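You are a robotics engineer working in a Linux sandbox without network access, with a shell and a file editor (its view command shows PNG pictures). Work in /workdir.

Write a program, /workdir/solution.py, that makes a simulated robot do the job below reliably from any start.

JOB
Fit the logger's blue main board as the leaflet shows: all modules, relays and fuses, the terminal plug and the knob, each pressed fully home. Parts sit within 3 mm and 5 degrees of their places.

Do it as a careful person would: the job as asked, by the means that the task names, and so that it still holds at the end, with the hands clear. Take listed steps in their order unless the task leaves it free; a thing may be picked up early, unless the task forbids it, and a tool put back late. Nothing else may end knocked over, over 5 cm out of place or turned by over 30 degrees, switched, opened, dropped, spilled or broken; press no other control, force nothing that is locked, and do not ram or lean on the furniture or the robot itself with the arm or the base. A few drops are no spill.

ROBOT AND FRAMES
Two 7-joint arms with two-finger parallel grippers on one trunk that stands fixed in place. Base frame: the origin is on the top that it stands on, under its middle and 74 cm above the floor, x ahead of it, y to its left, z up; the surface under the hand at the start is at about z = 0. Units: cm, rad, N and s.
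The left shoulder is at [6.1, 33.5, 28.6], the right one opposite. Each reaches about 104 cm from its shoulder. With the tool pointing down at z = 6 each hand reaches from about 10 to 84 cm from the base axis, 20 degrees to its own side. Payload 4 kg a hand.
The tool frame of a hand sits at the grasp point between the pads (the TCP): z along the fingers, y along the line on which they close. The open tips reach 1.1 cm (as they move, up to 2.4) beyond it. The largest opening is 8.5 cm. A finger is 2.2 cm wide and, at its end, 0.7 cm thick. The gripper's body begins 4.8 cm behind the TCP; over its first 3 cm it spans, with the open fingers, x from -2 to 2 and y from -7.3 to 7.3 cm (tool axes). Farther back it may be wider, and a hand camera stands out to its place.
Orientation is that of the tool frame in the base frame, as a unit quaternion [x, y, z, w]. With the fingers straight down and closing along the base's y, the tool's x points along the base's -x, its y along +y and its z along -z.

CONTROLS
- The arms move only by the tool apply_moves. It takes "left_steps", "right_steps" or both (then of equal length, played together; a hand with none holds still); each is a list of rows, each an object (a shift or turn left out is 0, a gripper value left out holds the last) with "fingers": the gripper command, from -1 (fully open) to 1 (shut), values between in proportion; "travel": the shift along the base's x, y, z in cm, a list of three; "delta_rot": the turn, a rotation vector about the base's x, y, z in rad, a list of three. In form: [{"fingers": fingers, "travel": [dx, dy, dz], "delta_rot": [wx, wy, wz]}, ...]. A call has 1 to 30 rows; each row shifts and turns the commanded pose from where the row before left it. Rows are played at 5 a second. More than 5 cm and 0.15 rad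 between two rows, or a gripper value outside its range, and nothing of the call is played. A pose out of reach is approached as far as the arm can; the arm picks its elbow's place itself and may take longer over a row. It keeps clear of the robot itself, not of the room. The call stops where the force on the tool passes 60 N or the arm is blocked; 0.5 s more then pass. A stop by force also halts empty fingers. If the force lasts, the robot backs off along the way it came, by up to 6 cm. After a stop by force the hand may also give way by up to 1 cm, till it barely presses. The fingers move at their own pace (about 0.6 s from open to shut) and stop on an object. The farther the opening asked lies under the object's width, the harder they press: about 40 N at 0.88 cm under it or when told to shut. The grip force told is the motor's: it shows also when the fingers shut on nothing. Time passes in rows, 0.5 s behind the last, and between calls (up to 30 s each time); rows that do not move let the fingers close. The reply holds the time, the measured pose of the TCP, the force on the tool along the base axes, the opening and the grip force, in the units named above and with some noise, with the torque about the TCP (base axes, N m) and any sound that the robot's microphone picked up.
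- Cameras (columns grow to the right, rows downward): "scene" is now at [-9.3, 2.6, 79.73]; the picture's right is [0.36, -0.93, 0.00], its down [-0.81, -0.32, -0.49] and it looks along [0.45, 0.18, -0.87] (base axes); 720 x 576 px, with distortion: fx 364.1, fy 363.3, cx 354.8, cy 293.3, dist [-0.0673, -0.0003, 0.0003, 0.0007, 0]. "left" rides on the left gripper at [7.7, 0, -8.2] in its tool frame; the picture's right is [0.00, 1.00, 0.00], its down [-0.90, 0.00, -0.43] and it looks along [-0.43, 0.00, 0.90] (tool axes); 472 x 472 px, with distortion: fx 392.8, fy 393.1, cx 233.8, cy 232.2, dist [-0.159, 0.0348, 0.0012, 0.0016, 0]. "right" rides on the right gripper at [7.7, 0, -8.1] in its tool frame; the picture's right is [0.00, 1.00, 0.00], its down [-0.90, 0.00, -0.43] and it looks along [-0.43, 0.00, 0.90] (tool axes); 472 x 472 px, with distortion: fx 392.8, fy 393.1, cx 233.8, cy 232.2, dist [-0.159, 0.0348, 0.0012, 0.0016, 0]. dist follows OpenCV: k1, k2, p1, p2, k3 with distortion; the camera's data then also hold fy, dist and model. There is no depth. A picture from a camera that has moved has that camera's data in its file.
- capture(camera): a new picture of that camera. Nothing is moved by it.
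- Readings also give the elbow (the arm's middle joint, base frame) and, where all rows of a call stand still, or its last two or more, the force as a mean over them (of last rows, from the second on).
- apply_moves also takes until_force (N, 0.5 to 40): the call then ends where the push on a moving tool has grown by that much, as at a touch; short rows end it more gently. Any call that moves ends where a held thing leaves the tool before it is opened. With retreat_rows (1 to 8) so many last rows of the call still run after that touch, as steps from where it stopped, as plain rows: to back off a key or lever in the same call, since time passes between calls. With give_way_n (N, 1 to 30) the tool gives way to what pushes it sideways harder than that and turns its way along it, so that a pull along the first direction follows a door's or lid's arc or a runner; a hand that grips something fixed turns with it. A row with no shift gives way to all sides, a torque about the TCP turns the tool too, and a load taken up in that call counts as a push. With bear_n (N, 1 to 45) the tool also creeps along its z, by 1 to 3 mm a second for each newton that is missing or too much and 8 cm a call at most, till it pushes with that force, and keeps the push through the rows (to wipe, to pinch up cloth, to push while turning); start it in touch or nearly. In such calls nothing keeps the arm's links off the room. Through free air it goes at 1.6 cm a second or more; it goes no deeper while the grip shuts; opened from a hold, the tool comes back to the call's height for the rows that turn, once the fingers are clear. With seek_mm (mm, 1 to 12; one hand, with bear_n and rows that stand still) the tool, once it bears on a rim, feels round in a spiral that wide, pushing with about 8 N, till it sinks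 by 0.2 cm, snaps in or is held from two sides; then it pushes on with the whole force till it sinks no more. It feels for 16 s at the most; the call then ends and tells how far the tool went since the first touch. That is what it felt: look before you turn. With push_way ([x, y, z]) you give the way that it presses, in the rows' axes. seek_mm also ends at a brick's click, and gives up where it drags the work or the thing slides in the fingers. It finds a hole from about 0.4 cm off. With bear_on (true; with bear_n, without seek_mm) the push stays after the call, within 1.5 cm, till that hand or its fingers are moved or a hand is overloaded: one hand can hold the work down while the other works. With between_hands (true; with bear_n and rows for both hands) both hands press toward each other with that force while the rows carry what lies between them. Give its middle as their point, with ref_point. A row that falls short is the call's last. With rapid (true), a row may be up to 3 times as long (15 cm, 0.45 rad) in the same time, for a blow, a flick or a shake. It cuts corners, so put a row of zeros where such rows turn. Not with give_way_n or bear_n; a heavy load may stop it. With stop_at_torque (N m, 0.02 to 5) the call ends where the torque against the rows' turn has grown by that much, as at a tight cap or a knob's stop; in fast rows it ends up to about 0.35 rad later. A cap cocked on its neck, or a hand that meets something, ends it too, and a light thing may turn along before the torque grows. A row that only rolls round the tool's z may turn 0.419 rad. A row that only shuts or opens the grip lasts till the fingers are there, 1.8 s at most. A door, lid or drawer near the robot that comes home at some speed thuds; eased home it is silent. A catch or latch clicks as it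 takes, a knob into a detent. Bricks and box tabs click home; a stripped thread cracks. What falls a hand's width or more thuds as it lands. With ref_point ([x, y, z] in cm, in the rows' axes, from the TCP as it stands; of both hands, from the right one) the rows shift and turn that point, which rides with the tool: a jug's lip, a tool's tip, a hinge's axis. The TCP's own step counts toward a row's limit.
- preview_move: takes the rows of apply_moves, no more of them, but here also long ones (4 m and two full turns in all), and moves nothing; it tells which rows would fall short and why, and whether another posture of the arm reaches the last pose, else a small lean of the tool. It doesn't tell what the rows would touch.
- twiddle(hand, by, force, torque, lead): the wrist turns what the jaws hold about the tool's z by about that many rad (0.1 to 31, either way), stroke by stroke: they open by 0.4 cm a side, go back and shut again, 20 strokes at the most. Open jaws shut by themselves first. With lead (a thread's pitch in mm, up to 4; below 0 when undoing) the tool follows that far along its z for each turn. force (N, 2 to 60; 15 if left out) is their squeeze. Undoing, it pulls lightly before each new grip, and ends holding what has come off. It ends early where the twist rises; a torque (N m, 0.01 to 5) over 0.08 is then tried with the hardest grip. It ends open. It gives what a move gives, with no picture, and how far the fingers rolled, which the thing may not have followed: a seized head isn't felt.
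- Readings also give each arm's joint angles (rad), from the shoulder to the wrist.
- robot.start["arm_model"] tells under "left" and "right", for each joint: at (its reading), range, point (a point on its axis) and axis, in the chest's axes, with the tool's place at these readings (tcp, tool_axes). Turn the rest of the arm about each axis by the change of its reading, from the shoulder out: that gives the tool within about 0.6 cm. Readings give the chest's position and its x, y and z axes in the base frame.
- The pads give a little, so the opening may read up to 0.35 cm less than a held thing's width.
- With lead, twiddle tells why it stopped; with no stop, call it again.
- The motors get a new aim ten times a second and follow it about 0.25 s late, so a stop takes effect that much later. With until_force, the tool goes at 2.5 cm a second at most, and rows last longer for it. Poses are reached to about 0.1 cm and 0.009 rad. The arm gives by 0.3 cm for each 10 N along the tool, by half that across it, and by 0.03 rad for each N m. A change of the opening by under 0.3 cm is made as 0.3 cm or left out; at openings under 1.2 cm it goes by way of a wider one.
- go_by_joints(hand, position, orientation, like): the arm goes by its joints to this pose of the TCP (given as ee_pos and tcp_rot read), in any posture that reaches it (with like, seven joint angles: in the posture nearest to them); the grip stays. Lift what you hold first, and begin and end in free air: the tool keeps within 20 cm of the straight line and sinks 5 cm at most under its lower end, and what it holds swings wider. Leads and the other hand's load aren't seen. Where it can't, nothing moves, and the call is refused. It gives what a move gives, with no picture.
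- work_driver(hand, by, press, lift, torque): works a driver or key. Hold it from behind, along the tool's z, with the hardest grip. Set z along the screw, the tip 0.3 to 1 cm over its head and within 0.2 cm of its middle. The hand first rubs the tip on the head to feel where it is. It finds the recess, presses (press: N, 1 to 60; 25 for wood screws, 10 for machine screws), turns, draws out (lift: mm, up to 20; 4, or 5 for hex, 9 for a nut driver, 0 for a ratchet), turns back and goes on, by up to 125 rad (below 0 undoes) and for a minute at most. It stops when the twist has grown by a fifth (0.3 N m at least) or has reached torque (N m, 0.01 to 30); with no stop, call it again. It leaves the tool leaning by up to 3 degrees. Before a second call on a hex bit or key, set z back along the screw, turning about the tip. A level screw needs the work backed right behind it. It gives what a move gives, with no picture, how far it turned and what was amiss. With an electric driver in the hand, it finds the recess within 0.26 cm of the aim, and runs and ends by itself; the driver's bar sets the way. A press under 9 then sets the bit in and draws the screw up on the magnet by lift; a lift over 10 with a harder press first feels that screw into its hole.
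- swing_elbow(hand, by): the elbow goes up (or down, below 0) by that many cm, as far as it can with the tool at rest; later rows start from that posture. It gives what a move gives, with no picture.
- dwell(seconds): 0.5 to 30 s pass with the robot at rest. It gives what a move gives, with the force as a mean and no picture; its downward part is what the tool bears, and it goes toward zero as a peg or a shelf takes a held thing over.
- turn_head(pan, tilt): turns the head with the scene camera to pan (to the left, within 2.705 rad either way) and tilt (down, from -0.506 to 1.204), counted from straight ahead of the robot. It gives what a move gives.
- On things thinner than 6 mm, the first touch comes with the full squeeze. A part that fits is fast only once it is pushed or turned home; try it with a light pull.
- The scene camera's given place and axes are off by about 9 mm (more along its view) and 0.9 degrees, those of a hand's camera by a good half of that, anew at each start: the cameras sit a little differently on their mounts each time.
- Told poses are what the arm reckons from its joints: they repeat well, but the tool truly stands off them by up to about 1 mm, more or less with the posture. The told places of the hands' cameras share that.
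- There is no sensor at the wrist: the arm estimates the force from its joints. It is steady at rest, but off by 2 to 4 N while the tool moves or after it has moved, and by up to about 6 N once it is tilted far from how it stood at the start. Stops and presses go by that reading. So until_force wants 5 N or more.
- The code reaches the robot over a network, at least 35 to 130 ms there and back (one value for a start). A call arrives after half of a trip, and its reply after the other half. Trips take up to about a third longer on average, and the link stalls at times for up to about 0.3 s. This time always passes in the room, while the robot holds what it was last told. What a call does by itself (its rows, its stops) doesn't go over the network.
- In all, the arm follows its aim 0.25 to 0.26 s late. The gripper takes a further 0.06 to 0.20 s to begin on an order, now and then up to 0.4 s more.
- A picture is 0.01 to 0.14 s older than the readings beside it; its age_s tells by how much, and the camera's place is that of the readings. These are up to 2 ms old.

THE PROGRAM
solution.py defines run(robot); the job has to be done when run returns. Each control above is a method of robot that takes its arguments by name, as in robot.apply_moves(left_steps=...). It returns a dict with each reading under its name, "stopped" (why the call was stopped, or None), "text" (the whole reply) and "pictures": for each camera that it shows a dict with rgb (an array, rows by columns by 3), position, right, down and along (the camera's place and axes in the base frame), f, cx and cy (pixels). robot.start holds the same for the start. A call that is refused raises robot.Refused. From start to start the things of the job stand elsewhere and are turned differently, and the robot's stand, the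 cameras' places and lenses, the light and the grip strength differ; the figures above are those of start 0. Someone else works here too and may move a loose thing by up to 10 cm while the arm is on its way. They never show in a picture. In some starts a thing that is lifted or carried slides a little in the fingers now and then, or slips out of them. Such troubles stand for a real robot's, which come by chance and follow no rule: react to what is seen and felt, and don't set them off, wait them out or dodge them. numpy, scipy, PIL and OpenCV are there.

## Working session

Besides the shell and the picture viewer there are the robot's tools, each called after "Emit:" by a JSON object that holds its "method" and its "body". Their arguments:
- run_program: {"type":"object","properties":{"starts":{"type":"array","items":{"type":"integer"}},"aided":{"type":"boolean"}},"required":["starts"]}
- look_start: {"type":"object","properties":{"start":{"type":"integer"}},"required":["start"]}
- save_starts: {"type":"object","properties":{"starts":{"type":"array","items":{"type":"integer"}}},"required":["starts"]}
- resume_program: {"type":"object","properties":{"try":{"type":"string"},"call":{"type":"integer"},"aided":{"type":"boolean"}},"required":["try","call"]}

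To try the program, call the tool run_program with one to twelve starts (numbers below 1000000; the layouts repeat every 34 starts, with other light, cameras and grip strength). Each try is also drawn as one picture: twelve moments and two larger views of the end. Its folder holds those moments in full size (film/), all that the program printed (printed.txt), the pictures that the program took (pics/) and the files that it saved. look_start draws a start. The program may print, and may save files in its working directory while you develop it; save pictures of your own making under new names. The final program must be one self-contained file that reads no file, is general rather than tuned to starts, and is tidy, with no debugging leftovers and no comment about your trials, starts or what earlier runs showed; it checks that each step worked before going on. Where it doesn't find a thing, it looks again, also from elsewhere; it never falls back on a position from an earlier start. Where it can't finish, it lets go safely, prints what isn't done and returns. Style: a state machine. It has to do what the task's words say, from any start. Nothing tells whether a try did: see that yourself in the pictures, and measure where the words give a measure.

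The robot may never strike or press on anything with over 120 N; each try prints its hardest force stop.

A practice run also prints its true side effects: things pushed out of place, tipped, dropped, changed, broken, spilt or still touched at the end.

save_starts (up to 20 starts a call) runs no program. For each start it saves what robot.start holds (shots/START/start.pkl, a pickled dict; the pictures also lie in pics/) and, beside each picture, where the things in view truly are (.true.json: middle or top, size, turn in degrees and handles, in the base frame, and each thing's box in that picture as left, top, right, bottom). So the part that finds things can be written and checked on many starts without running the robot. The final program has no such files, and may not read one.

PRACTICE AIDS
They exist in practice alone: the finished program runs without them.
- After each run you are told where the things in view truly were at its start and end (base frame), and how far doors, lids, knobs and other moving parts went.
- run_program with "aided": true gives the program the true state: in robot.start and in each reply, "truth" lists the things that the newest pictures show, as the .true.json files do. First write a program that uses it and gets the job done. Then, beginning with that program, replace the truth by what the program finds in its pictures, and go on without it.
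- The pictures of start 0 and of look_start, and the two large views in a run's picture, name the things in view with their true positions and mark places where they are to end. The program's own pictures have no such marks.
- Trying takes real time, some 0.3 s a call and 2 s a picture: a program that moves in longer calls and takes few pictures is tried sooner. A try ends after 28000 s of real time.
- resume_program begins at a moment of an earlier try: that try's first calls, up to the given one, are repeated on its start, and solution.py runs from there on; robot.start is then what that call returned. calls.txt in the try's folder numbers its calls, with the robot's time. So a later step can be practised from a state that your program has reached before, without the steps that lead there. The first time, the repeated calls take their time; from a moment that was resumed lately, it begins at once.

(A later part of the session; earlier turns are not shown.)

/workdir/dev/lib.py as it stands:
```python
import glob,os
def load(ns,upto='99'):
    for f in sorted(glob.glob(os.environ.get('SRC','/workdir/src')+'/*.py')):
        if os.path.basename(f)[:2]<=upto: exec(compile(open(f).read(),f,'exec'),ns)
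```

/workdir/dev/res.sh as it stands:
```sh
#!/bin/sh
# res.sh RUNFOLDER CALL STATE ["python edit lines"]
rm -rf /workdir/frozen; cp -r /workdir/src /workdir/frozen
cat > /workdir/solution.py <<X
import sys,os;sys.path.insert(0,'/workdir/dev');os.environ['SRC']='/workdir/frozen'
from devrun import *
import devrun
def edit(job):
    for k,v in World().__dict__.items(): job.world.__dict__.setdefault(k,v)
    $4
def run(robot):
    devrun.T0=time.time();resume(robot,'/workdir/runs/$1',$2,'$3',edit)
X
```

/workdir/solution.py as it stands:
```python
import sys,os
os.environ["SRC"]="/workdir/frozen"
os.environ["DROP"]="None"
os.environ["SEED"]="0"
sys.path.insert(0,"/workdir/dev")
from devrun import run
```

```bash
cd /workdir && grep -n "step 9" runs/041_start48/log.txt | grep -v "^.*\[overlook\|\[find" | head -40 | cut -c1-150; cat dev/devrun.py | head -120
```

```text
459:[inspect] step 9 #789 pic 789 t 1654 real 1227 (robot 827)
462:[plan] step 9 #799 pic 799 t 1676 real 1242 (robot 836)
464:[approach] step 9 #800 pic 800 t 1676 real 1247 (robot 838)
466:[pick] step 9 #807 pic 804 t 1692 real 1253 (robot 844)
469:[carry] step 9 #810 pic 809 t 1695 real 1255 (robot 846)
471:  !! SETBACK in carry step 9 #811: it has slipped out of the fingers
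473:[recover] step 9 #811 pic 809 t 1697 real 1257 (robot 847)
478:[inspect] step 9 #818 pic 818 t 1710 real 1265 (robot 854)
481:[plan] step 9 #826 pic 826 t 1728 real 1276 (robot 861)
483:[approach] step 9 #827 pic 827 t 1728 real 1280 (robot 863)
485:[pick] step 9 #837 pic 834 t 1752 real 1289 (robot 871)
488:[carry] step 9 #840 pic 839 t 1754 real 1291 (robot 873)
490:  !! SETBACK in carry step 9 #842: it has slipped out of the fingers
492:[recover] step 9 #842 pic 839 t 1760 real 1296 (robot 878)
496:[inspect] step 9 #848 pic 848 t 1772 real 1303 (robot 884)
501:[plan] step 9 #854 pic 854 t 1787 real 1316 (robot 891)
503:[approach] step 9 #855 pic 855 t 1787 real 1340 (robot 893)
505:[pick] step 9 #865 pic 862 t 1833 real 1355 (robot 908)
508:  !! SETBACK in pick step 9 #868: the fingers did not close on the part as planned
510:[recover] step 9 #868 pic 867 t 1836 real 1358 (robot 911)
514:[inspect] step 9 #872 pic 872 t 1843 real 1362 (robot 914)
523:[plan] step 9 #888 pic 888 t 1883 real 1396 (robot 929)
526:[approach] step 9 #889 pic 889 t 1883 real 1450 (robot 932)
528:[pick] step 9 #898 pic 895 t 1940 real 1464 (robot 946)
531:  !! SETBACK in pick step 9 #901: the fingers did not close on the part as planned
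533:[recover] step 9 #901 pic 900 t 1943 real 1467 (robot 949)
537:[inspect] step 9 #905 pic 905 t 1950 real 1471 (robot 952)
544:[plan] step 9 #917 pic 917 t 1980 real 1493 (robot 963)
546:[approach] step 9 #918 pic 918 t 1980 real 1500 (robot 966)
548:[pick] step 9 #927 pic 924 t 2006 real 1508 (robot 974)
551:  !! SETBACK in pick step 9 #930: the fingers did not close on the part as planned
553:[recover] step 9 #930 pic 929 t 2009 real 1512 (robot 977)
557:[inspect] step 9 #934 pic 934 t 2016 real 1515 (robot 980)
566:[plan] step 9 #954 pic 954 t 2072 real 1558 (robot 1002)
569:[approach] step 9 #955 pic 955 t 2072 real 1609 (robot 1005)
571:[pick] step 9 #962 pic 959 t 2124 real 1622 (robot 1018)
574:  !! SETBACK in pick step 9 #965: the fingers did not close on the part as planned
576:[recover] step 9 #965 pic 964 t 2127 real 1625 (robot 1021)
580:[inspect] step 9 #969 pic 969 t 2134 real 1629 (robot 1025)
586:  !! SETBACK in inspect step 9 #984: it can't be made out
"""dev wrapper: logs states, records replies (log.pkl), checkpoints; replay offline with dev/replay.py"""
import sys,os,pickle,time,io,traceback,re,json
sys.path.insert(0,'/workdir/dev')
import lib;lib.load(globals())
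np.set_printoptions(precision=2,suppress=True,linewidth=220)
NAMES={'display module':'display','controller module':'controller','red driver module':'driver','purple shunt module':'shunt','orange relay':'relay','red blade fuse':'red fuse','blue blade fuse':'blue fuse','green terminal plug':'plug','silver knob':'knob','fuse stand':'stand','blue main board':'board','logger leaflet':'leaflet'}
KN={id(v):k for k,v in KINDS.items()};KN[id(BOARD_KIND)]='board'
def nm(k): return KN[id(k)]
def pp(P): return '(%.2f %.2f %.2f y%.1f t%.1f)'%(*P[:3,3],np.degrees(heading(P[:3,0])),np.degrees(np.arccos(np.clip(P[2,2],-1,1))))
class Rec:
    """wraps the robot"""
    def __init__(s,r,keep=True):
        s.r=r;s.start=r.start;s.Refused=r.Refused;s.n=0;s.pics=0;s.t=r.start.get('time',0);s.truth={};s.f=open('log.pkl','wb') if keep else None;s.put(('start',{},r.start));s.real=0
    def put(s,x):
        if s.f: pickle.dump(x,s.f);s.f.flush()
    def __getattr__(s,name):
        def f(**kw):
            s.n+=1;t0=time.time()
            try: o=getattr(s.r,name)(**kw)
            except s.Refused as e: s.put((name,kw,str(e)));raise
            finally: s.real+=time.time()-t0
            o=dict(o);s.put((name,kw,o));s.t=o.get('time',s.t);s.pics=s.n if name=='capture' else s.pics
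            if o.get('stopped'): print('     #%d %s STOP %s'%(s.n,name,o['stopped'].replace('the force on the tool changed by as much as was asked','FORCE').replace("; the commanded pose now lies on the row's line, as far along as the tool got",'')[:200]))
            if o.get('heard'): print('     #%d heard %s'%(s.n,o['heard']))
            if name=='capture' and o.get('truth'): s.truth=o['truth']
            return o
        return f
class P(pickle.Pickler):
    def persistent_id(s,o):
        if isinstance(o,Kind): return nm(o)
        if isinstance(o,Rec): return 'robot'
        if isinstance(o,Picture):
            if not hasattr(o,'file'):
                o.file=os.path.abspath('kept_%d.pkl'%rec().n);pickle.dump({k:v.astype(np.float16) if k in('rgb','smooth') else v for k,v in o.__dict__.items()},open(o.file,'wb'))
            return o.file
def loadck(b,robot):
    class U(pickle.Unpickler):
        def persistent_load(s,k):
            if k.endswith('.pkl'):
                p=Picture.__new__(Picture);p.__dict__={a:v.astype(np.float32) if a in('rgb','smooth') else v for a,v in pickle.load(open(k,'rb')).items()};return p
            return robot if k=='robot' else BOARD_KIND if k=='board' else KINDS[k]
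    return U(io.BytesIO(b)).load()
def after(cls,name,fn):
    old=getattr(cls,name) if cls else globals()[name]
    def new(*a,**k):
        r=old(*a,**k);fn(r,*a,**k);return r
    if cls: setattr(cls,name,new)
    else: globals()[name]=new
J=[None]
def rec(): return J[0].rig.robot
def tru(kind,place):
    c=carry(place,kind.model.middle);T=[t for t in rec().truth if NAMES.get(t['name'])==nm(kind)]
    if not T: return ''
    t=min(T,key=lambda t:np.linalg.norm(t['centre']-c));return ' TRUE d%s y%.0f t%.0f'%(c-t['centre'],t['yaw'],t['tilt'])
exec(open('/workdir/dev/hooks.py').read())
STATES=['survey','calibrate','take_stock','next_step','find','inspect','plan','pick','carry','set_down','insert','press','verify','recover','final_check','finish']
STATES+=[n for n in EXTRA_STATES if hasattr(Job,n)]
CK=[]
def wrap(name):
    old=getattr(Job,name)
    def new(s):
        r=s.rig.robot;J[0]=s
        print('[%s] step %s #%d pic %d t %.0f real %.0f (robot %.0f)'%(name,s.step,r.n,r.pics,r.t,time.time()-T0,r.real),flush=True)
        if r.f:
            tb=s.world.table
            if tb is not None: pics=tb.__dict__.pop('pictures',None)
            b=io.BytesIO();P(b).dump(s)
            if tb is not None and pics: tb.pictures=pics
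            pickle.dump((r.n,name,r.pics,b.getvalue()),open('ck.pkl','ab'))
        try: return old(s)
        except Setback as e: print('  !! SETBACK in %s step %s #%d: %s'%(name,s.step,r.n,str(e)[:200]));SB.append((s.step,name,str(e)[:50]));raise
    new.__name__=name;setattr(Job,name,new)
SB=[]
for n in STATES: wrap(n)
T0=time.time()
job_run=run
SO=[None]
def summary(r):
    sys.stdout.close();sys.stdout=SO[0];print(*[l[:150] for l in open('log.txt').read().split('\n')[-3:] if l[:1] not in ' ['],end='')
    print('SUMMARY calls %d pics %d t %.0f real %.0f (robot %.0f) fitted %d setbacks %s'%(r.n,r.pics,r.t,time.time()-T0,r.real,len(J[0].world.fitted),' '.join('%s:%s:%s x%d;'%(a,b,c[-16:],SB.count((a,b,c))) for a,b,c in list(dict.fromkeys(SB))[:12])))
def run(robot):
    global T0;T0=time.time();SB.clear()
    r=Rec(robot);SO[0]=sys.stdout;sys.stdout=open('log.txt','w')
    try: job_run(r)
    except Exception: traceback.print_exc(file=sys.stdout)
    summary(r)
def checkpoints(folder):
    f=open(folder+'/ck.pkl','rb');out=[]
    while True:
        try: out.append(pickle.load(f))
        except EOFError: return out
def resume(robot,folder,call,state=None,edit=None):
    n,name,pics,b=[c for c in checkpoints(folder) if c[0]==call and state in(None,c[1])][0]
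    r=Rec(robot);r.n=n;r.pics=pics;job=loadck(b,r);J[0]=job
    SO[0]=sys.stdout;sys.stdout=open('log.txt','w')
    if edit: edit(job)
    job.survey=getattr(job,name) if name!='survey' else job.survey
    try: job.run()
    except Exception: traceback.print_exc(file=sys.stdout)
    summary(r)
def attach(robot,folder,call,state=None):
    n,name,pics,b=[c for c in checkpoints('/workdir/runs/'+folder) if c[0]==call and state in(None,c[1])][0]
    r=Rec(robot);r.n=n;r.pics=pics;job=loadck(b,r);J[0]=job
    return job,name
def true_of(name,near=None):
    T=[t for t in rec().truth if NAMES.get(t['name'])==name]
    return None if not T else T[0] if near is None else min(T,key=lambda t:np.linalg.norm(t['centre']-near))
```

```bash
cd /workdir && sed -n 488,504p runs/041_start48/log.txt | cut -c1-170; sh dev/res.sh 041_start48 848 inspect; head -c 600 runs/041_start48/calls.txt; grep -c . runs/041_start48/calls.txt
```

```text
[carry] step 9 #840 pic 839 t 1754 real 1291 (robot 873)
     #842 go_by_joints STOP stopped (left hand): the held thing left the tool; the commanded pose is now the measured one
  !! SETBACK in carry step 9 #842: it has slipped out of the fingers
Setback (knob): it has slipped out of the fingers.
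[recover] step 9 #842 pic 839 t 1760 real 1296 (robot 878)
[overlook] step 9 #842 pic 839 t 1760 real 1296 (robot 878)
   changes [[24.2, -18.5, 2.7], [28.2, -31.9, 0.8]] pic 845
[find] step 9 #845 pic 845 t 1766 real 1300 (robot 881)
[inspect] step 9 #848 pic 848 t 1772 real 1303 (robot 884)
   sight_board [ 0.11 -0.04 -0.02 -0.32 -0.01 -0.11] sup 0.65 n 1041
   sight_board [ 0.06  0.08 -0.06  0.05 -0.28 -0.02] sup 0.58 n 745
   measure knob (23.34 -18.42 2.48 y121.1 t15.5) g18.6 q0.29 s0.56 n173 sc0.42 lead 1.40 TRUE d[-0.33 -0.03  0.3 ] y-89 t90 pic 854
   settle propped (23.34 -18.42 2.48 y121.1 t15.5)  TRUE d[-0.33 -0.03  0.3 ] y-89 t90
[plan] step 9 #854 pic 854 t 1787 real 1316 (robot 891)
   plan left w2.02 16h>5h board (23.08 -22.62 3.02 y90.0 t0.0) cost 3.4
[approach] step 9 #855 pic 855 t 1787 real 1340 (robot 893)
   confirm True (23.38 -18.54 2.47 y120.5 t15.5)  TRUE d[-0.29 -0.15  0.29] y-89 t90 pic 862
1 1.7 s turn_head
2 1.8 s capture
3 4.0 s turn_head
4 4.1 s capture
5 5.8 s turn_head
6 5.9 s capture
7 12.7 s go_by_joints
8 15.8 s go_by_joints
9 18.9 s go_by_joints
10 22.0 s go_by_joints
11 25.2 s go_by_joints
12 28.3 s go_by_joints
13 30.0 s turn_head
14 30.1 s capture
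15 32.3 s turn_head
16 32.4 s capture
17 34.0 s turn_head
18 34.2 s capture
19 40.6 s go_by_joints
20 43.4 s go_by_joints
21 46.3 s go_by_joints
22 46.3 s capture
23 50.8 s go_by_joints
24 54.3 s go_by_joints
25 57.7 s go_by_joints
26 61.1 s go_by_joints
27 64.6 s go_by_joints
28 64.7 s capture
29 68.3 s go_by_joints
30 70.1613
```

```bash
cd /workdir && sed -n 840,850p runs/041_start48/calls.txt; tail -3 runs/041_start48/calls.txt; tail -2 runs/041_start48/log.txt | cut -c1-200; cat runs/041_start48/printed.txt | cut -c1-300
```

```text
840 1765.9 s capture
841 1769.3 s go_by_joints
842 1771.9 s go_by_joints
843 1772.0 s capture
844 1775.8 s go_by_joints
845 1775.9 s capture
846 1780.7 s go_by_joints
847 1784.4 s go_by_joints
848 1787.3 s go_by_joints
849 1787.4 s capture
850 1791.9 s capture
1611 3546.2 s capture
1612 3551.3 s go_by_joints
1613 3553.9 s go_by_joints
[finish] step None #1616 pic 1616 t 3546 real 2447 (robot 1630)
All parts are fitted.
All parts are fitted.SUMMARY calls 1618 pics 1616 t 3554 real 2449 (robot 1633) fitted 10 setbacks 8:carry:t of the fingers x1; 9:carry:t of the fingers x2; 9:pick: part as planned x4; 9:inspect:an't be made out x6;
```

Emit:
{"method": "resume_program", "body": {"try": "041_start48", "call": 843, "aided": true}}

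```text
start 48: the program ran to its end; ended at 12226 s after 4927 calls; force stops 0; side effects: none; picture: runs/042_start48/film.png
truly, at the start (base frame, cm): blue main board middle [27.5, -15.0, 2.1], turned -90.0 degrees; display module middle [32.0, 7.5, 0.9], turned -85.0 degrees; controller module middle [11.0, 3.3, 0.9], turned -142.0 degrees; red driver module middle [18.7, -33.0, 1.4], turned -23.0 degrees; purple shunt module middle [29.4, -35.7, 1.0], turned -72.0 degrees; orange relay middle [43.6, -52.4, 1.1], turned -155.0 degrees; red blade fuse middle [49.8, 18.7, 0.2], turned -130.0 degrees; blue blade fuse middle [24.2, 25.9, 0.2], turned 18.0 degrees; green terminal plug middle [33.2, -30.7, 0.8], turned -118.0 degrees; silver knob middle [28.1, -42.4, 0.9], turned -157.0 degrees; logger leaflet middle [50.0, -14.9, 13.3], turned -91.0 degrees
truly, at the end (base frame, cm): blue main board middle [27.5, -15.0, 2.1], turned -90.0 degrees; display module middle [31.3, -8.8, 3.0], turned -90.0 degrees; controller module middle [26.1, -8.4, 2.9], turned -90.0 degrees; red driver module middle [31.3, -16.4, 3.4], turned -90.0 degrees; purple shunt module middle [26.1, -15.8, 3.0], turned -91.0 degrees; orange relay middle [31.7, -22.2, 4.0], turned -90.0 degrees; orange relay middle [27.3, -22.2, 4.0], turned -90.0 degrees; red blade fuse middle [22.1, -6.4, 3.2], turned 91.0 degrees; blue blade fuse middle [23.0, -11.3, 2.6], turned 90.0 degrees; silver knob middle [23.1, -22.6, 4.1], turned 173.0 degrees
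Not fitted: blue fuse, plug (it can't be made out).SUMMARY calls 5775 pics 5772 t 12226 real 5103 (robot 4249) fitted 8 setbacks 9:inspect:an't be made out x14; 9:pick: part as planned x1; 7:inspect:an't be made out x29; 7:find:where to be seen x2;
```

View /workdir/runs/042_start48/film.png

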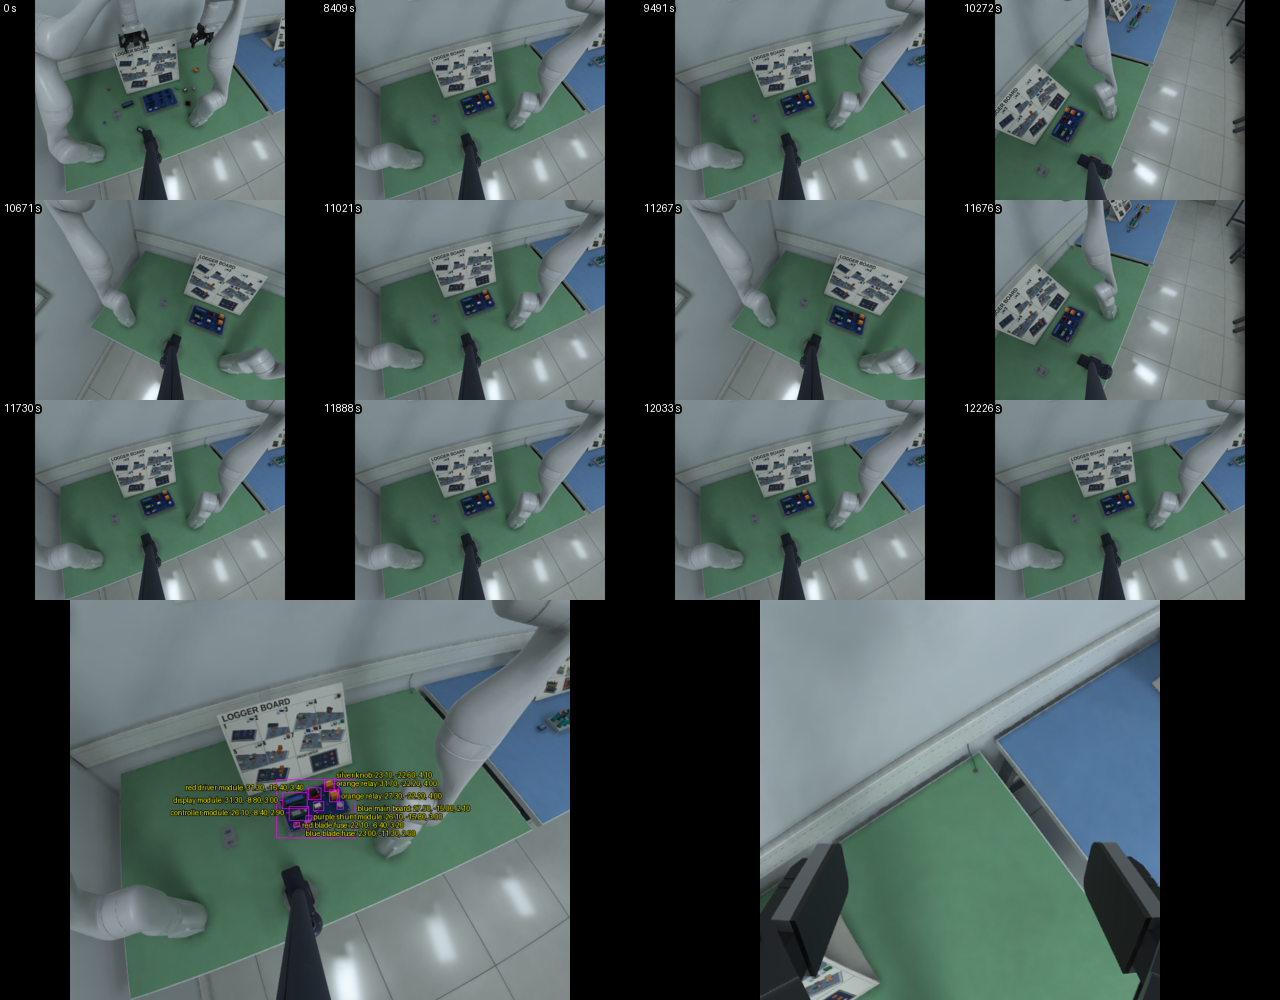

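```bash
cd /workdir && grep -v "^\[overlook\|^   leaflet\|sight_board\|^Setback\|^\[recover" runs/042_start48/log.txt | cut -c1-170 | head -150
```

```text
[inspect] step 9 #848 pic 848 t 1780 real 0 (robot 0)
   measure knob (24.28 -18.29 2.08 y1.2 t5.9) g4.4 q-0.75 s0.18 n61 sc-0.50 lead 1.09 TRUE d[-33.63 -51.12 -62.28] y-82 t41 pic 852
  !! SETBACK in inspect step 9 #852: it can't be made out
   changes [[23.6, -17.3, 2.7], [23.3, -6.4, 2.7], [22.5, -10.8, 2.7], [24.2, -18.5, 2.7], [28.2, -31.9, 0.8]] pic 856
[find] step 9 #856 pic 856 t 1801 real 23 (robot 15)
     #859 heard thud
[inspect] step 9 #860 pic 860 t 1810 real 30 (robot 21)
   measure knob (21.69 -8.37 0.92 y19.1 t50.7) g5.6 q-0.22 s0.32 n169 sc0.03 lead 1.19 TRUE d[-2.61 11.25 -1.34] y62 t0 pic 868
  !! SETBACK in inspect step 9 #868: it can't be made out
   changes [[24.9, -19.2, 2.7], [23.6, -17.3, 2.7], [23.3, -6.4, 2.7], [22.5, -10.8, 2.7], [24.2, -18.5, 2.7], [28.2, -31.9, 0.8]] pic 872
[find] step 9 #872 pic 872 t 1844 real 50 (robot 35)
[inspect] step 9 #876 pic 876 t 1854 real 55 (robot 39)
   measure knob (18.43 -14.49 -12.53 y72.8 t36.9) g0.0 q-1.00 s0.25 n73 sc-0.75 lead 1.64 TRUE d[ -5.78   4.46 -14.66] y62 t0 pic 883
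  !! SETBACK in inspect step 9 #883: it can't be made out
   changes [[24.9, -19.2, 2.7], [23.6, -17.3, 2.7], [23.3, -6.4, 2.7], [22.5, -10.8, 2.7], [24.2, -18.5, 2.7], [28.2, -31.9, 0.8]] pic 888
[find] step 9 #888 pic 888 t 1884 real 73 (robot 51)
[inspect] step 9 #904 pic 904 t 1916 real 90 (robot 66)
   measure knob (29.89 -33.35 -0.10 y36.1 t69.7) g0.0 q-1.00 s0.00 n0 sc-0.75 lead 1.05 TRUE d[  5.03 -13.48  -2.61] y62 t0 pic 913
  !! SETBACK in inspect step 9 #913: it can't be made out
   changes [[24.9, -19.2, 2.7], [23.6, -17.3, 2.7], [23.3, -6.4, 2.7], [22.5, -10.8, 2.7], [24.2, -18.5, 2.7], [28.2, -31.9, 0.8]] pic 918
[find] step 9 #918 pic 918 t 1949 real 109 (robot 78)
[inspect] step 9 #1040 pic 1040 t 2206 real 230 (robot 184)
   measure knob (22.22 -7.12 1.69 y136.5 t91.9) g2.7 q-0.33 s0.35 n151 sc-0.08 lead 0.66 TRUE d[-2.48 12.83 -1.14] y62 t0 pic 1047
  !! SETBACK in inspect step 9 #1047: it can't be made out
   changes [[24.9, -19.2, 2.7], [23.6, -17.3, 2.7], [23.3, -6.4, 2.7], [22.5, -10.8, 2.7], [24.2, -18.5, 2.7], [28.2, -31.9, 0.8]] pic 1052
[find] step 9 #1052 pic 1052 t 2237 real 249 (robot 196)
[inspect] step 9 #1220 pic 1220 t 2583 real 413 (robot 339)
   measure knob (21.25 -7.11 1.46 y102.9 t51.3) g0.7 q-0.47 s0.40 n160 sc-0.22 lead 1.54 TRUE d[-2.94 12.4  -0.81] y62 t0 pic 1226
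  !! SETBACK in inspect step 9 #1226: it can't be made out
   changes [[24.9, -19.2, 2.7], [23.6, -17.3, 2.7], [23.3, -6.4, 2.7], [22.5, -10.8, 2.7], [24.2, -18.5, 2.7], [28.2, -31.9, 0.8]] pic 1231
[find] step 9 #1231 pic 1231 t 2608 real 428 (robot 348)
[inspect] step 9 #1378 pic 1378 t 2916 real 577 (robot 479)
   measure knob (24.51 -14.18 -1.23 y-95.7 t26.4) g0.0 q-1.00 s0.26 n69 sc-0.75 lead 1.20 TRUE d[ 0.09  5.18 -3.27] y62 t0 pic 1384
  !! SETBACK in inspect step 9 #1384: it can't be made out
   changes [[24.9, -19.2, 2.7], [23.6, -17.3, 2.7], [23.3, -6.4, 2.7], [22.5, -10.8, 2.7], [24.2, -18.5, 2.7], [28.2, -31.9, 0.8]] pic 1389
[find] step 9 #1389 pic 1389 t 2942 real 596 (robot 490)
[inspect] step 9 #1403 pic 1403 t 2965 real 608 (robot 501)
   measure knob (22.47 -12.09 3.77 y-126.1 t69.0) g-0.0 q-0.08 s0.23 n113 sc0.07 lead 0.74 TRUE d[-1.85  7.7   1.27] y62 t0 pic 1411
  !! SETBACK in inspect step 9 #1411: it can't be made out
   changes [[24.9, -19.2, 2.7], [23.6, -17.3, 2.7], [23.3, -6.4, 2.7], [22.5, -10.8, 2.7], [24.2, -18.5, 2.7], [28.2, -31.9, 0.8]] pic 1416
[find] step 9 #1416 pic 1416 t 3002 real 629 (robot 516)
[inspect] step 9 #1483 pic 1483 t 3143 real 698 (robot 577)
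   measure knob (24.93 -19.19 3.12 y87.2 t72.6) g17.8 q0.30 s0.23 n111 sc0.26 lead 0.59 TRUE d[-0.5   0.27  0.57] y62 t0 pic 1494
   measure knob (24.10 -18.88 2.03 y177.6 t17.6) g23.3 q0.17 s0.20 n101 sc0.18 lead 2.01 TRUE d[-0.36  0.14  0.04] y62 t0 pic 1498
  !! SETBACK in inspect step 9 #1498: it can't be made out
   changes [[24.9, -19.2, 2.7], [23.6, -17.3, 2.7], [23.3, -6.4, 2.7], [22.5, -10.8, 2.7], [24.2, -18.5, 2.7], [28.2, -31.9, 0.8]] pic 1502
[find] step 9 #1502 pic 1502 t 3198 real 731 (robot 595)
[inspect] step 9 #1672 pic 1672 t 3548 real 899 (robot 743)
   measure knob (10.83 -10.67 -22.96 y-120.0 t22.2) g0.0 q-1.00 s0.27 n86 sc-0.75 lead 1.85 TRUE d[-13.56   8.51 -24.97] y62 t0 pic 1678
  !! SETBACK in inspect step 9 #1678: it can't be made out
   changes [[24.9, -19.2, 2.7], [23.6, -17.3, 2.7], [23.3, -6.4, 2.7], [22.5, -10.8, 2.7], [24.2, -18.5, 2.7], [28.2, -31.9, 0.8]] pic 1682
[find] step 9 #1682 pic 1682 t 3575 real 915 (robot 754)
[inspect] step 9 #1863 pic 1863 t 3958 real 1128 (robot 945)
   measure knob (68.63 -80.83 1.18 y-85.6 t81.5) g-0.8 q-0.12 s0.21 n84 sc0.04 lead 0.77 TRUE d[ 43.1  -61.88  -1.5 ] y62 t0 pic 1870
  !! SETBACK in inspect step 9 #1870: it can't be made out
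   changes [[24.9, -19.2, 2.7], [23.6, -17.3, 2.7], [23.3, -6.4, 2.7], [22.5, -10.8, 2.7], [24.2, -18.5, 2.7], [28.2, -31.9, 0.8]] pic 1874
[find] step 9 #1874 pic 1874 t 3984 real 1147 (robot 958)
[inspect] step 9 #1949 pic 1949 t 4134 real 1239 (robot 1040)
   measure knob (24.28 -18.55 2.56 y1.5 t13.0) g18.4 q-0.00 s0.24 n81 sc0.12 lead 1.29 TRUE d[-0.31  0.39  0.59] y62 t0 pic 1958
  !! SETBACK in inspect step 9 #1958: it can't be made out
   changes [[24.9, -19.2, 2.7], [23.6, -17.3, 2.7], [23.3, -6.4, 2.7], [22.5, -10.8, 2.7], [24.2, -18.5, 2.7], [28.2, -31.9, 0.8]] pic 1963
[find] step 9 #1963 pic 1963 t 4171 real 1261 (robot 1055)
[inspect] step 9 #2149 pic 2149 t 4555 real 1453 (robot 1220)
   measure knob (25.75 -21.54 -1.21 y67.7 t19.0) g0.0 q-1.00 s0.22 n85 sc-0.75 lead 0.73 TRUE d[ 1.15 -2.18 -3.21] y62 t0 pic 2156
  !! SETBACK in inspect step 9 #2156: it can't be made out
   changes [[24.9, -19.2, 2.7], [23.6, -17.3, 2.7], [23.3, -6.4, 2.7], [22.5, -10.8, 2.7], [24.2, -18.5, 2.7], [28.2, -31.9, 0.8]] pic 2161
[find] step 9 #2161 pic 2161 t 4582 real 1471 (robot 1232)
[inspect] step 9 #2284 pic 2284 t 4837 real 1604 (robot 1349)
   measure knob (24.61 -18.58 0.21 y-81.1 t57.2) g7.7 q-0.34 s0.21 n100 sc-0.09 lead 0.85 TRUE d[ 0.42  1.03 -2.13] y62 t0 pic 2294
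  !! SETBACK in inspect step 9 #2294: it can't be made out
   changes [[24.9, -19.2, 2.7], [23.6, -17.3, 2.7], [23.3, -6.4, 2.7], [22.5, -10.8, 2.7], [24.2, -18.5, 2.7], [28.2, -31.9, 0.8]] pic 2297
[find] step 9 #2297 pic 2297 t 4873 real 1625 (robot 1364)
[inspect] step 9 #2331 pic 2331 t 4945 real 1662 (robot 1397)
   measure knob (24.69 -19.07 1.85 y63.7 t0.5) g15.4 q0.50 s0.71 n186 sc0.60 lead 1.14 TRUE d[-0.01  0.03 -0.11] y62 t0 pic 2340
   settle propped (24.69 -19.07 1.85 y63.7 t0.5)  TRUE d[-0.01  0.03 -0.11] y62 t0
[plan] step 9 #2340 pic 2340 t 4966 real 1677 (robot 1406)
   plan left w2.02 1>0 board (23.08 -22.62 3.02 y-90.0 t0.0) cost 2.6
[approach] step 9 #2341 pic 2341 t 4966 real 1684 (robot 1408)
   confirm True (24.75 -19.12 1.71 y64.0 t0.5)  TRUE d[ 0.06 -0.03 -0.24] y62 t0 pic 2348
[pick] step 9 #2351 pic 2348 t 4993 real 1693 (robot 1417)
     #2352 shut w 2.04 F [-1.8, -1.0, 2.8]
   gripped [-0.02 -0.14 -0.01 -0.46  0.02  0.05] sup 0.14 n 7 marks 20 pic 2353 TRUE d[ 0.12  0.04 -0.24] y61/64 t0/1
  !! SETBACK in pick step 9 #2354: the fingers did not close on the part as planned
   changes [[24.9, -19.2, 2.7], [23.6, -17.3, 2.7], [23.3, -6.4, 2.7], [22.5, -10.8, 2.7], [24.2, -18.5, 2.7], [28.2, -31.9, 0.8]] pic 2358
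[find] step 9 #2358 pic 2358 t 5002 real 1702 (robot 1425)
[inspect] step 9 #2358 pic 2358 t 5002 real 1702 (robot 1425)
   measure knob (24.67 -19.02 1.86 y154.1 t0.7) g16.0 q0.53 s0.74 n213 sc0.64 lead 1.33 TRUE d[-0.03 -0.03 -0.1 ] y60 t0 pic 2367
   settle propped (24.67 -19.02 1.86 y154.1 t0.7)  TRUE d[-0.03 -0.03 -0.1 ] y60 t0
[plan] step 9 #2367 pic 2367 t 5026 real 1718 (robot 1435)
   plan left w2.02 1>0 board (23.08 -22.62 3.02 y-90.0 t0.0) cost 2.5
[approach] step 9 #2368 pic 2368 t 5026 real 1724 (robot 1437)
   confirm True (24.75 -19.05 1.78 y154.2 t0.7)  TRUE d[ 0.06 -0.06 -0.17] y60 t0 pic 2374
[pick] step 9 #2377 pic 2374 t 5053 real 1733 (robot 1446)
     #2378 shut w 2.04 F [-2.1, -0.8, 0.5]
   gripped [-0.06 -0.06 -0.02  0.04  0.03 -0.  ] sup 0.59 n 43 marks 54 pic 2379 TRUE d[ 0.11  0.01 -0.16] y60/154 t0/1
[carry] step 9 #2380 pic 2379 t 5056 real 1736 (robot 1450)
[watch] step 9 #2383 pic 2379 t 5065 real 1743 (robot 1456)
[line_up] step 9 #2386 pic 2379 t 5072 real 1748 (robot 1461)
   held [-0.    0.17 -0.    0.13  0.04 -0.01] sup 0.79 n 38 pic 2387 TRUE d[ 0.04 -0.04 -0.13] y176/-90 t1/0
   watched [-0.06  0.19  0.07 -0.02  0.09 -0.03] sup 0.76 n 78 pic 2388 TRUE d[-0.   -0.08 -0.2 ] y176/-90 t1/0
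     #2389 rel [ 0.01  0.01  2.01  0.23 -0.15 -0.3 ] F [-1.7, 1.4, 0.8] w 2.04 10N
   held [-0.01 -0.01 -0.01 -0.06  0.01  0.02] sup 0.98 n 47 pic 2390 TRUE d[-0.01 -0.16 -0.26] y176/-90 t0/0
   watched [ 0.07 -0.01 -0.11  0.09  0.51  0.01] sup 0.83 n 89 pic 2391 TRUE d[ 0.06 -0.11 -0.16] y176/-90 t0/1
     #2392 rel [-0.01  0.07  1.7  -0.02 -0.21  0.19] F [-1.9, 0.8, -0.3] w 2.04 7N
[insert] step 9 #2392 pic 2391 t 5079 real 1759 (robot 1468)
     #2393 rel [ 0.07 -0.01 -0.1  -0.13 -0.24  0.05] F [-2.6, 6.8, 13.9] w 2.04 20N
   held [-0.02  0.   -0.06 -0.03  0.53 -0.05] sup 0.97 n 34 pic 2394 TRUE d[ 0.07 -0.15 -0.19] y175/-90 t0/0
   watched [-0.01 -0.   -0.09  0.1   0.01 -0.02] sup 0.88 n 82 pic 2395 TRUE d[ 0.08 -0.14 -0.16] y175/-90 t0/1
     #2396 rel [ 0.07 -0.09 -0.52 -0.21 -0.09  0.08] F [-2.9, 5.7, 15.9] w 2.0 28N
   held [-0.24  0.03 -0.24  0.07  0.54 -0.03] sup 0.91 n 20 pic 2397 TRUE d[-0.16 -0.27 -0.48] y174/-90 t0/0
   watched [ 0.04  0.04 -0.63  0.09  0.03 -0.03] sup 0.97 n 58 pic 2398 TRUE d[ 0.1  -0.13 -0.09] y174/-90 t0/1
     #2399 rel [ 0.04 -0.01  0.05 -0.1   0.05  0.15] F [-1.1, 0.4, 3.8] w 2.0 
[verify] step 9 #2401 pic 2398 t 5096 real 1786 (robot 1490)
   height 9 0.10 0.10 g6.7 q0.06 s0.80 n123 sc0.31 | 0.09 g6.6 q0.04 s0.65 n98 sc0.29 | 1.69 g-7.3 q-0.82 s0.22 n35 sc-0.57 pic 2407
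[press] step 9 #2407 pic 2407 t 5110 real 1794 (robot 1496)
     #2409 shut w 0.00 F [0.9, -1.3, 1.5]
     #2411 apply_moves STOP stopped in row 19 (right hand): FORCE
[verify] step 9 #2412 pic 2407 t 5122 real 1802 (robot 1503)
   height 9 0.08 0.08 g3.9 q0.27 s0.80 n128 sc0.52 | 0.08 g3.8 q0.26 s0.66 n109 sc0.46 | 1.68 g-10.7 q-0.87 s0.19 n31 sc-0.62 pic 2415
[next_step] step 9 #2415 pic 2415 t 5125 real 1805 (robot 1505)
[final_check] step None #2415 pic 2415 t 5125 real 1805 (robot 1505)
   height 0 -0.03 -0.03 g43.4 q0.53 s0.85 n609 sc0.69 | -0.03 g43.4 q0.53 s0.85 n610 sc0.69 | 0.09 g39.8 q0.47 s0.80 n569 sc0.63 pic 2419
   height 1 -0.02 -0.02 g27.3 q0.37 s0.73 n367 sc0.55 | -0.01 g27.3 q0.37 s0.73 n365 sc0.55 | 0.73 g14.6 q-0.03 s0.34 n186 sc0.16 pic 2419
   height 2 0.04 0.04 g23.9 q0.59 s0.82 n606 sc0.70 | 0.04 g23.9 q0.59 s0.82 n604 sc0.70 | 0.66 g16.0 q0.23 s0.59 n438 sc0.41 pic 2419
   height 3 -0.02 -0.02 g19.7 q0.81 s0.83 n215 sc0.82 | -0.02 g19.7 q0.81 s0.83 n216 sc0.82 | 0.68 g8.2 q0.20 s0.31 n85 sc0.26 pic 2419
   height 4 -0.08 -0.07 g26.2 q0.89 s0.83 n188 sc0.86 | -0.08 g26.3 q0.90 s0.84 n190 sc0.87 | -0.08 g26.3 q0.90 s0.83 n187 sc0.86 pic 2419
   height 5 -0.09 -0.09 g25.4 q0.51 s0.80 n230 sc0.66 | -0.09 g25.4 q0.51 s0.82 n234 sc0.66 | -0.11 g22.2 q0.37 s0.68 n189 sc0.52 pic 2419
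   height 6 None 0.07 g-6.1 q-0.95 s0.33 n40 sc-0.70 | 0.07 g-6.1 q-0.95 s0.36 n44 sc-0.70 | 0.06 g-6.1 q-0.95 s0.35 n44 sc-0.70 pic 2419
   height 7 None 0.14 g-4.3 q-0.62 s0.52 n63 sc-0.37 | 0.13 g-4.3 q-0.63 s0.50 n61 sc-0.38 | 0.25 g-4.0 q-0.62 s0.37 n49 sc-0.37 pic 2419
   height 8 None 0.18 g-8.0 q-0.58 s0.30 n46 sc-0.33 | 0.18 g-8.1 q-0.59 s0.30 n47 sc-0.34 | 0.77 g-11.8 q-0.93 s0.30 n56 sc-0.68 pic 2419
   height 9 0.14 0.14 g4.3 q-0.37 s0.80 n144 sc-0.12 | 0.14 g4.2 q-0.38 s0.81 n144 sc-0.13 | 1.76 g-8.3 q-1.14 s0.28 n48 sc-0.89 pic 2419
   height 8 None 0.05 g-10.1 q-0.58 s0.11 n17 sc-0.33 | 0.06 g-10.1 q-0.59 s0.11 n17 sc-0.34 | 0.67 g-13.3 q-1.02 s0.17 n35 sc-0.77 pic 2423
   height 6 None 0.02 g-8.4 q-1.21 s0.20 n25 sc-0.96 | 0.52 g-8.4 q-0.93 s0.29 n49 sc-0.68 | 0.52 g-8.4 q-0.93 s0.29 n48 sc-0.68 pic 2423
   height 7 None 0.02 g-7.6 q-0.98 s0.25 n31 sc-0.73 | 0.52 g-7.8 q-1.00 s0.30 n49 sc-0.75 | 0.52 g-7.8 q-1.00 s0.30 n50 sc-0.75 pic 2423
   height 8 None -0.25 g-5.1 q-0.35 s0.48 n84 sc-0.10 | 0.59 g-8.1 q-0.69 s0.29 n56 sc-0.44 | 0.61 g-8.2 q-0.69 s0.30 n61 sc-0.44 pic 2426
   height 6 None -0.01 g-5.4 q-1.44 s0.58 n57 sc-1.19 | 0.02 g-5.4 q-1.44 s0.59 n58 sc-1.19 | 0.90 g-3.9 q-1.21 s0.40 n46 sc-0.96 pic 2426
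   height 7 None -0.01 g-4.3 q-0.96 s0.66 n50 sc-0.71 | 0.01 g-4.3 q-0.96 s0.71 n57 sc-0.71 | -0.02 g-4.3 q-0.94 s0.54 n47 sc-0.69 pic 2426
   height 8 None 0.09 g-9.2 q-0.60 s0.33 n52 sc-0.35 | 0.08 g-9.2 q-0.59 s0.34 n54 sc-0.34 | 0.65 g-11.5 q-0.97 s0.18 n36 sc-0.72 pic 2430
   height 6 None -0.32 g-8.1 q-1.31 s0.49 n48 sc-1.06 | 0.02 g-8.1 q-1.13 s0.36 n44 sc-0.88 | 0.70 g-8.3 q-0.95 s0.36 n58 sc-0.70 pic 2430
   height 7 None -0.31 g-6.2 q-0.85 s0.38 n35 sc-0.60 | 0.03 g-6.5 q-0.89 s0.33 n40 sc-0.64 | 0.71 g-6.9 q-0.97 s0.29 n46 sc-0.72 pic 2430
[next_step] step None #2430 pic 2430 t 5162 real 1826 (robot 1520)
   changes [[25.0, -19.2, 2.7]] pic 2434
[find] step 6 #2434 pic 2434 t 5170 real 1831 (robot 1524)
[inspect] step 6 #2434 pic 2434 t 5170 real 1831 (robot 1524)
   - plug (22.15 -15.88 2.00 y-90.2 t0.0) TRUE d[ 1.25 34.52  1.94] y95 t90 pic 2438
   measure red fuse (22.47 -6.48 1.99 y91.0 t81.8) g11.0 q0.61 s0.75 n245 sc0.68 lead inf TRUE d[ 0.01 -0.06 -0.08] y91 t88 pic 2440
   settle propped (22.47 -6.48 1.99 y91.0 t81.8)  TRUE d[ 0.01 -0.06 -0.08] y91 t88
[plan] step 6 #2440 pic 2440 t 5181 real 1839 (robot 1529)
   plan left w1.80 27l>33l table (23.33 4.33 0.19 y135.0 t88.4) cost 5.5
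[approach] step 6 #2441 pic 2441 t 5181 real 1846 (robot 1531)
```

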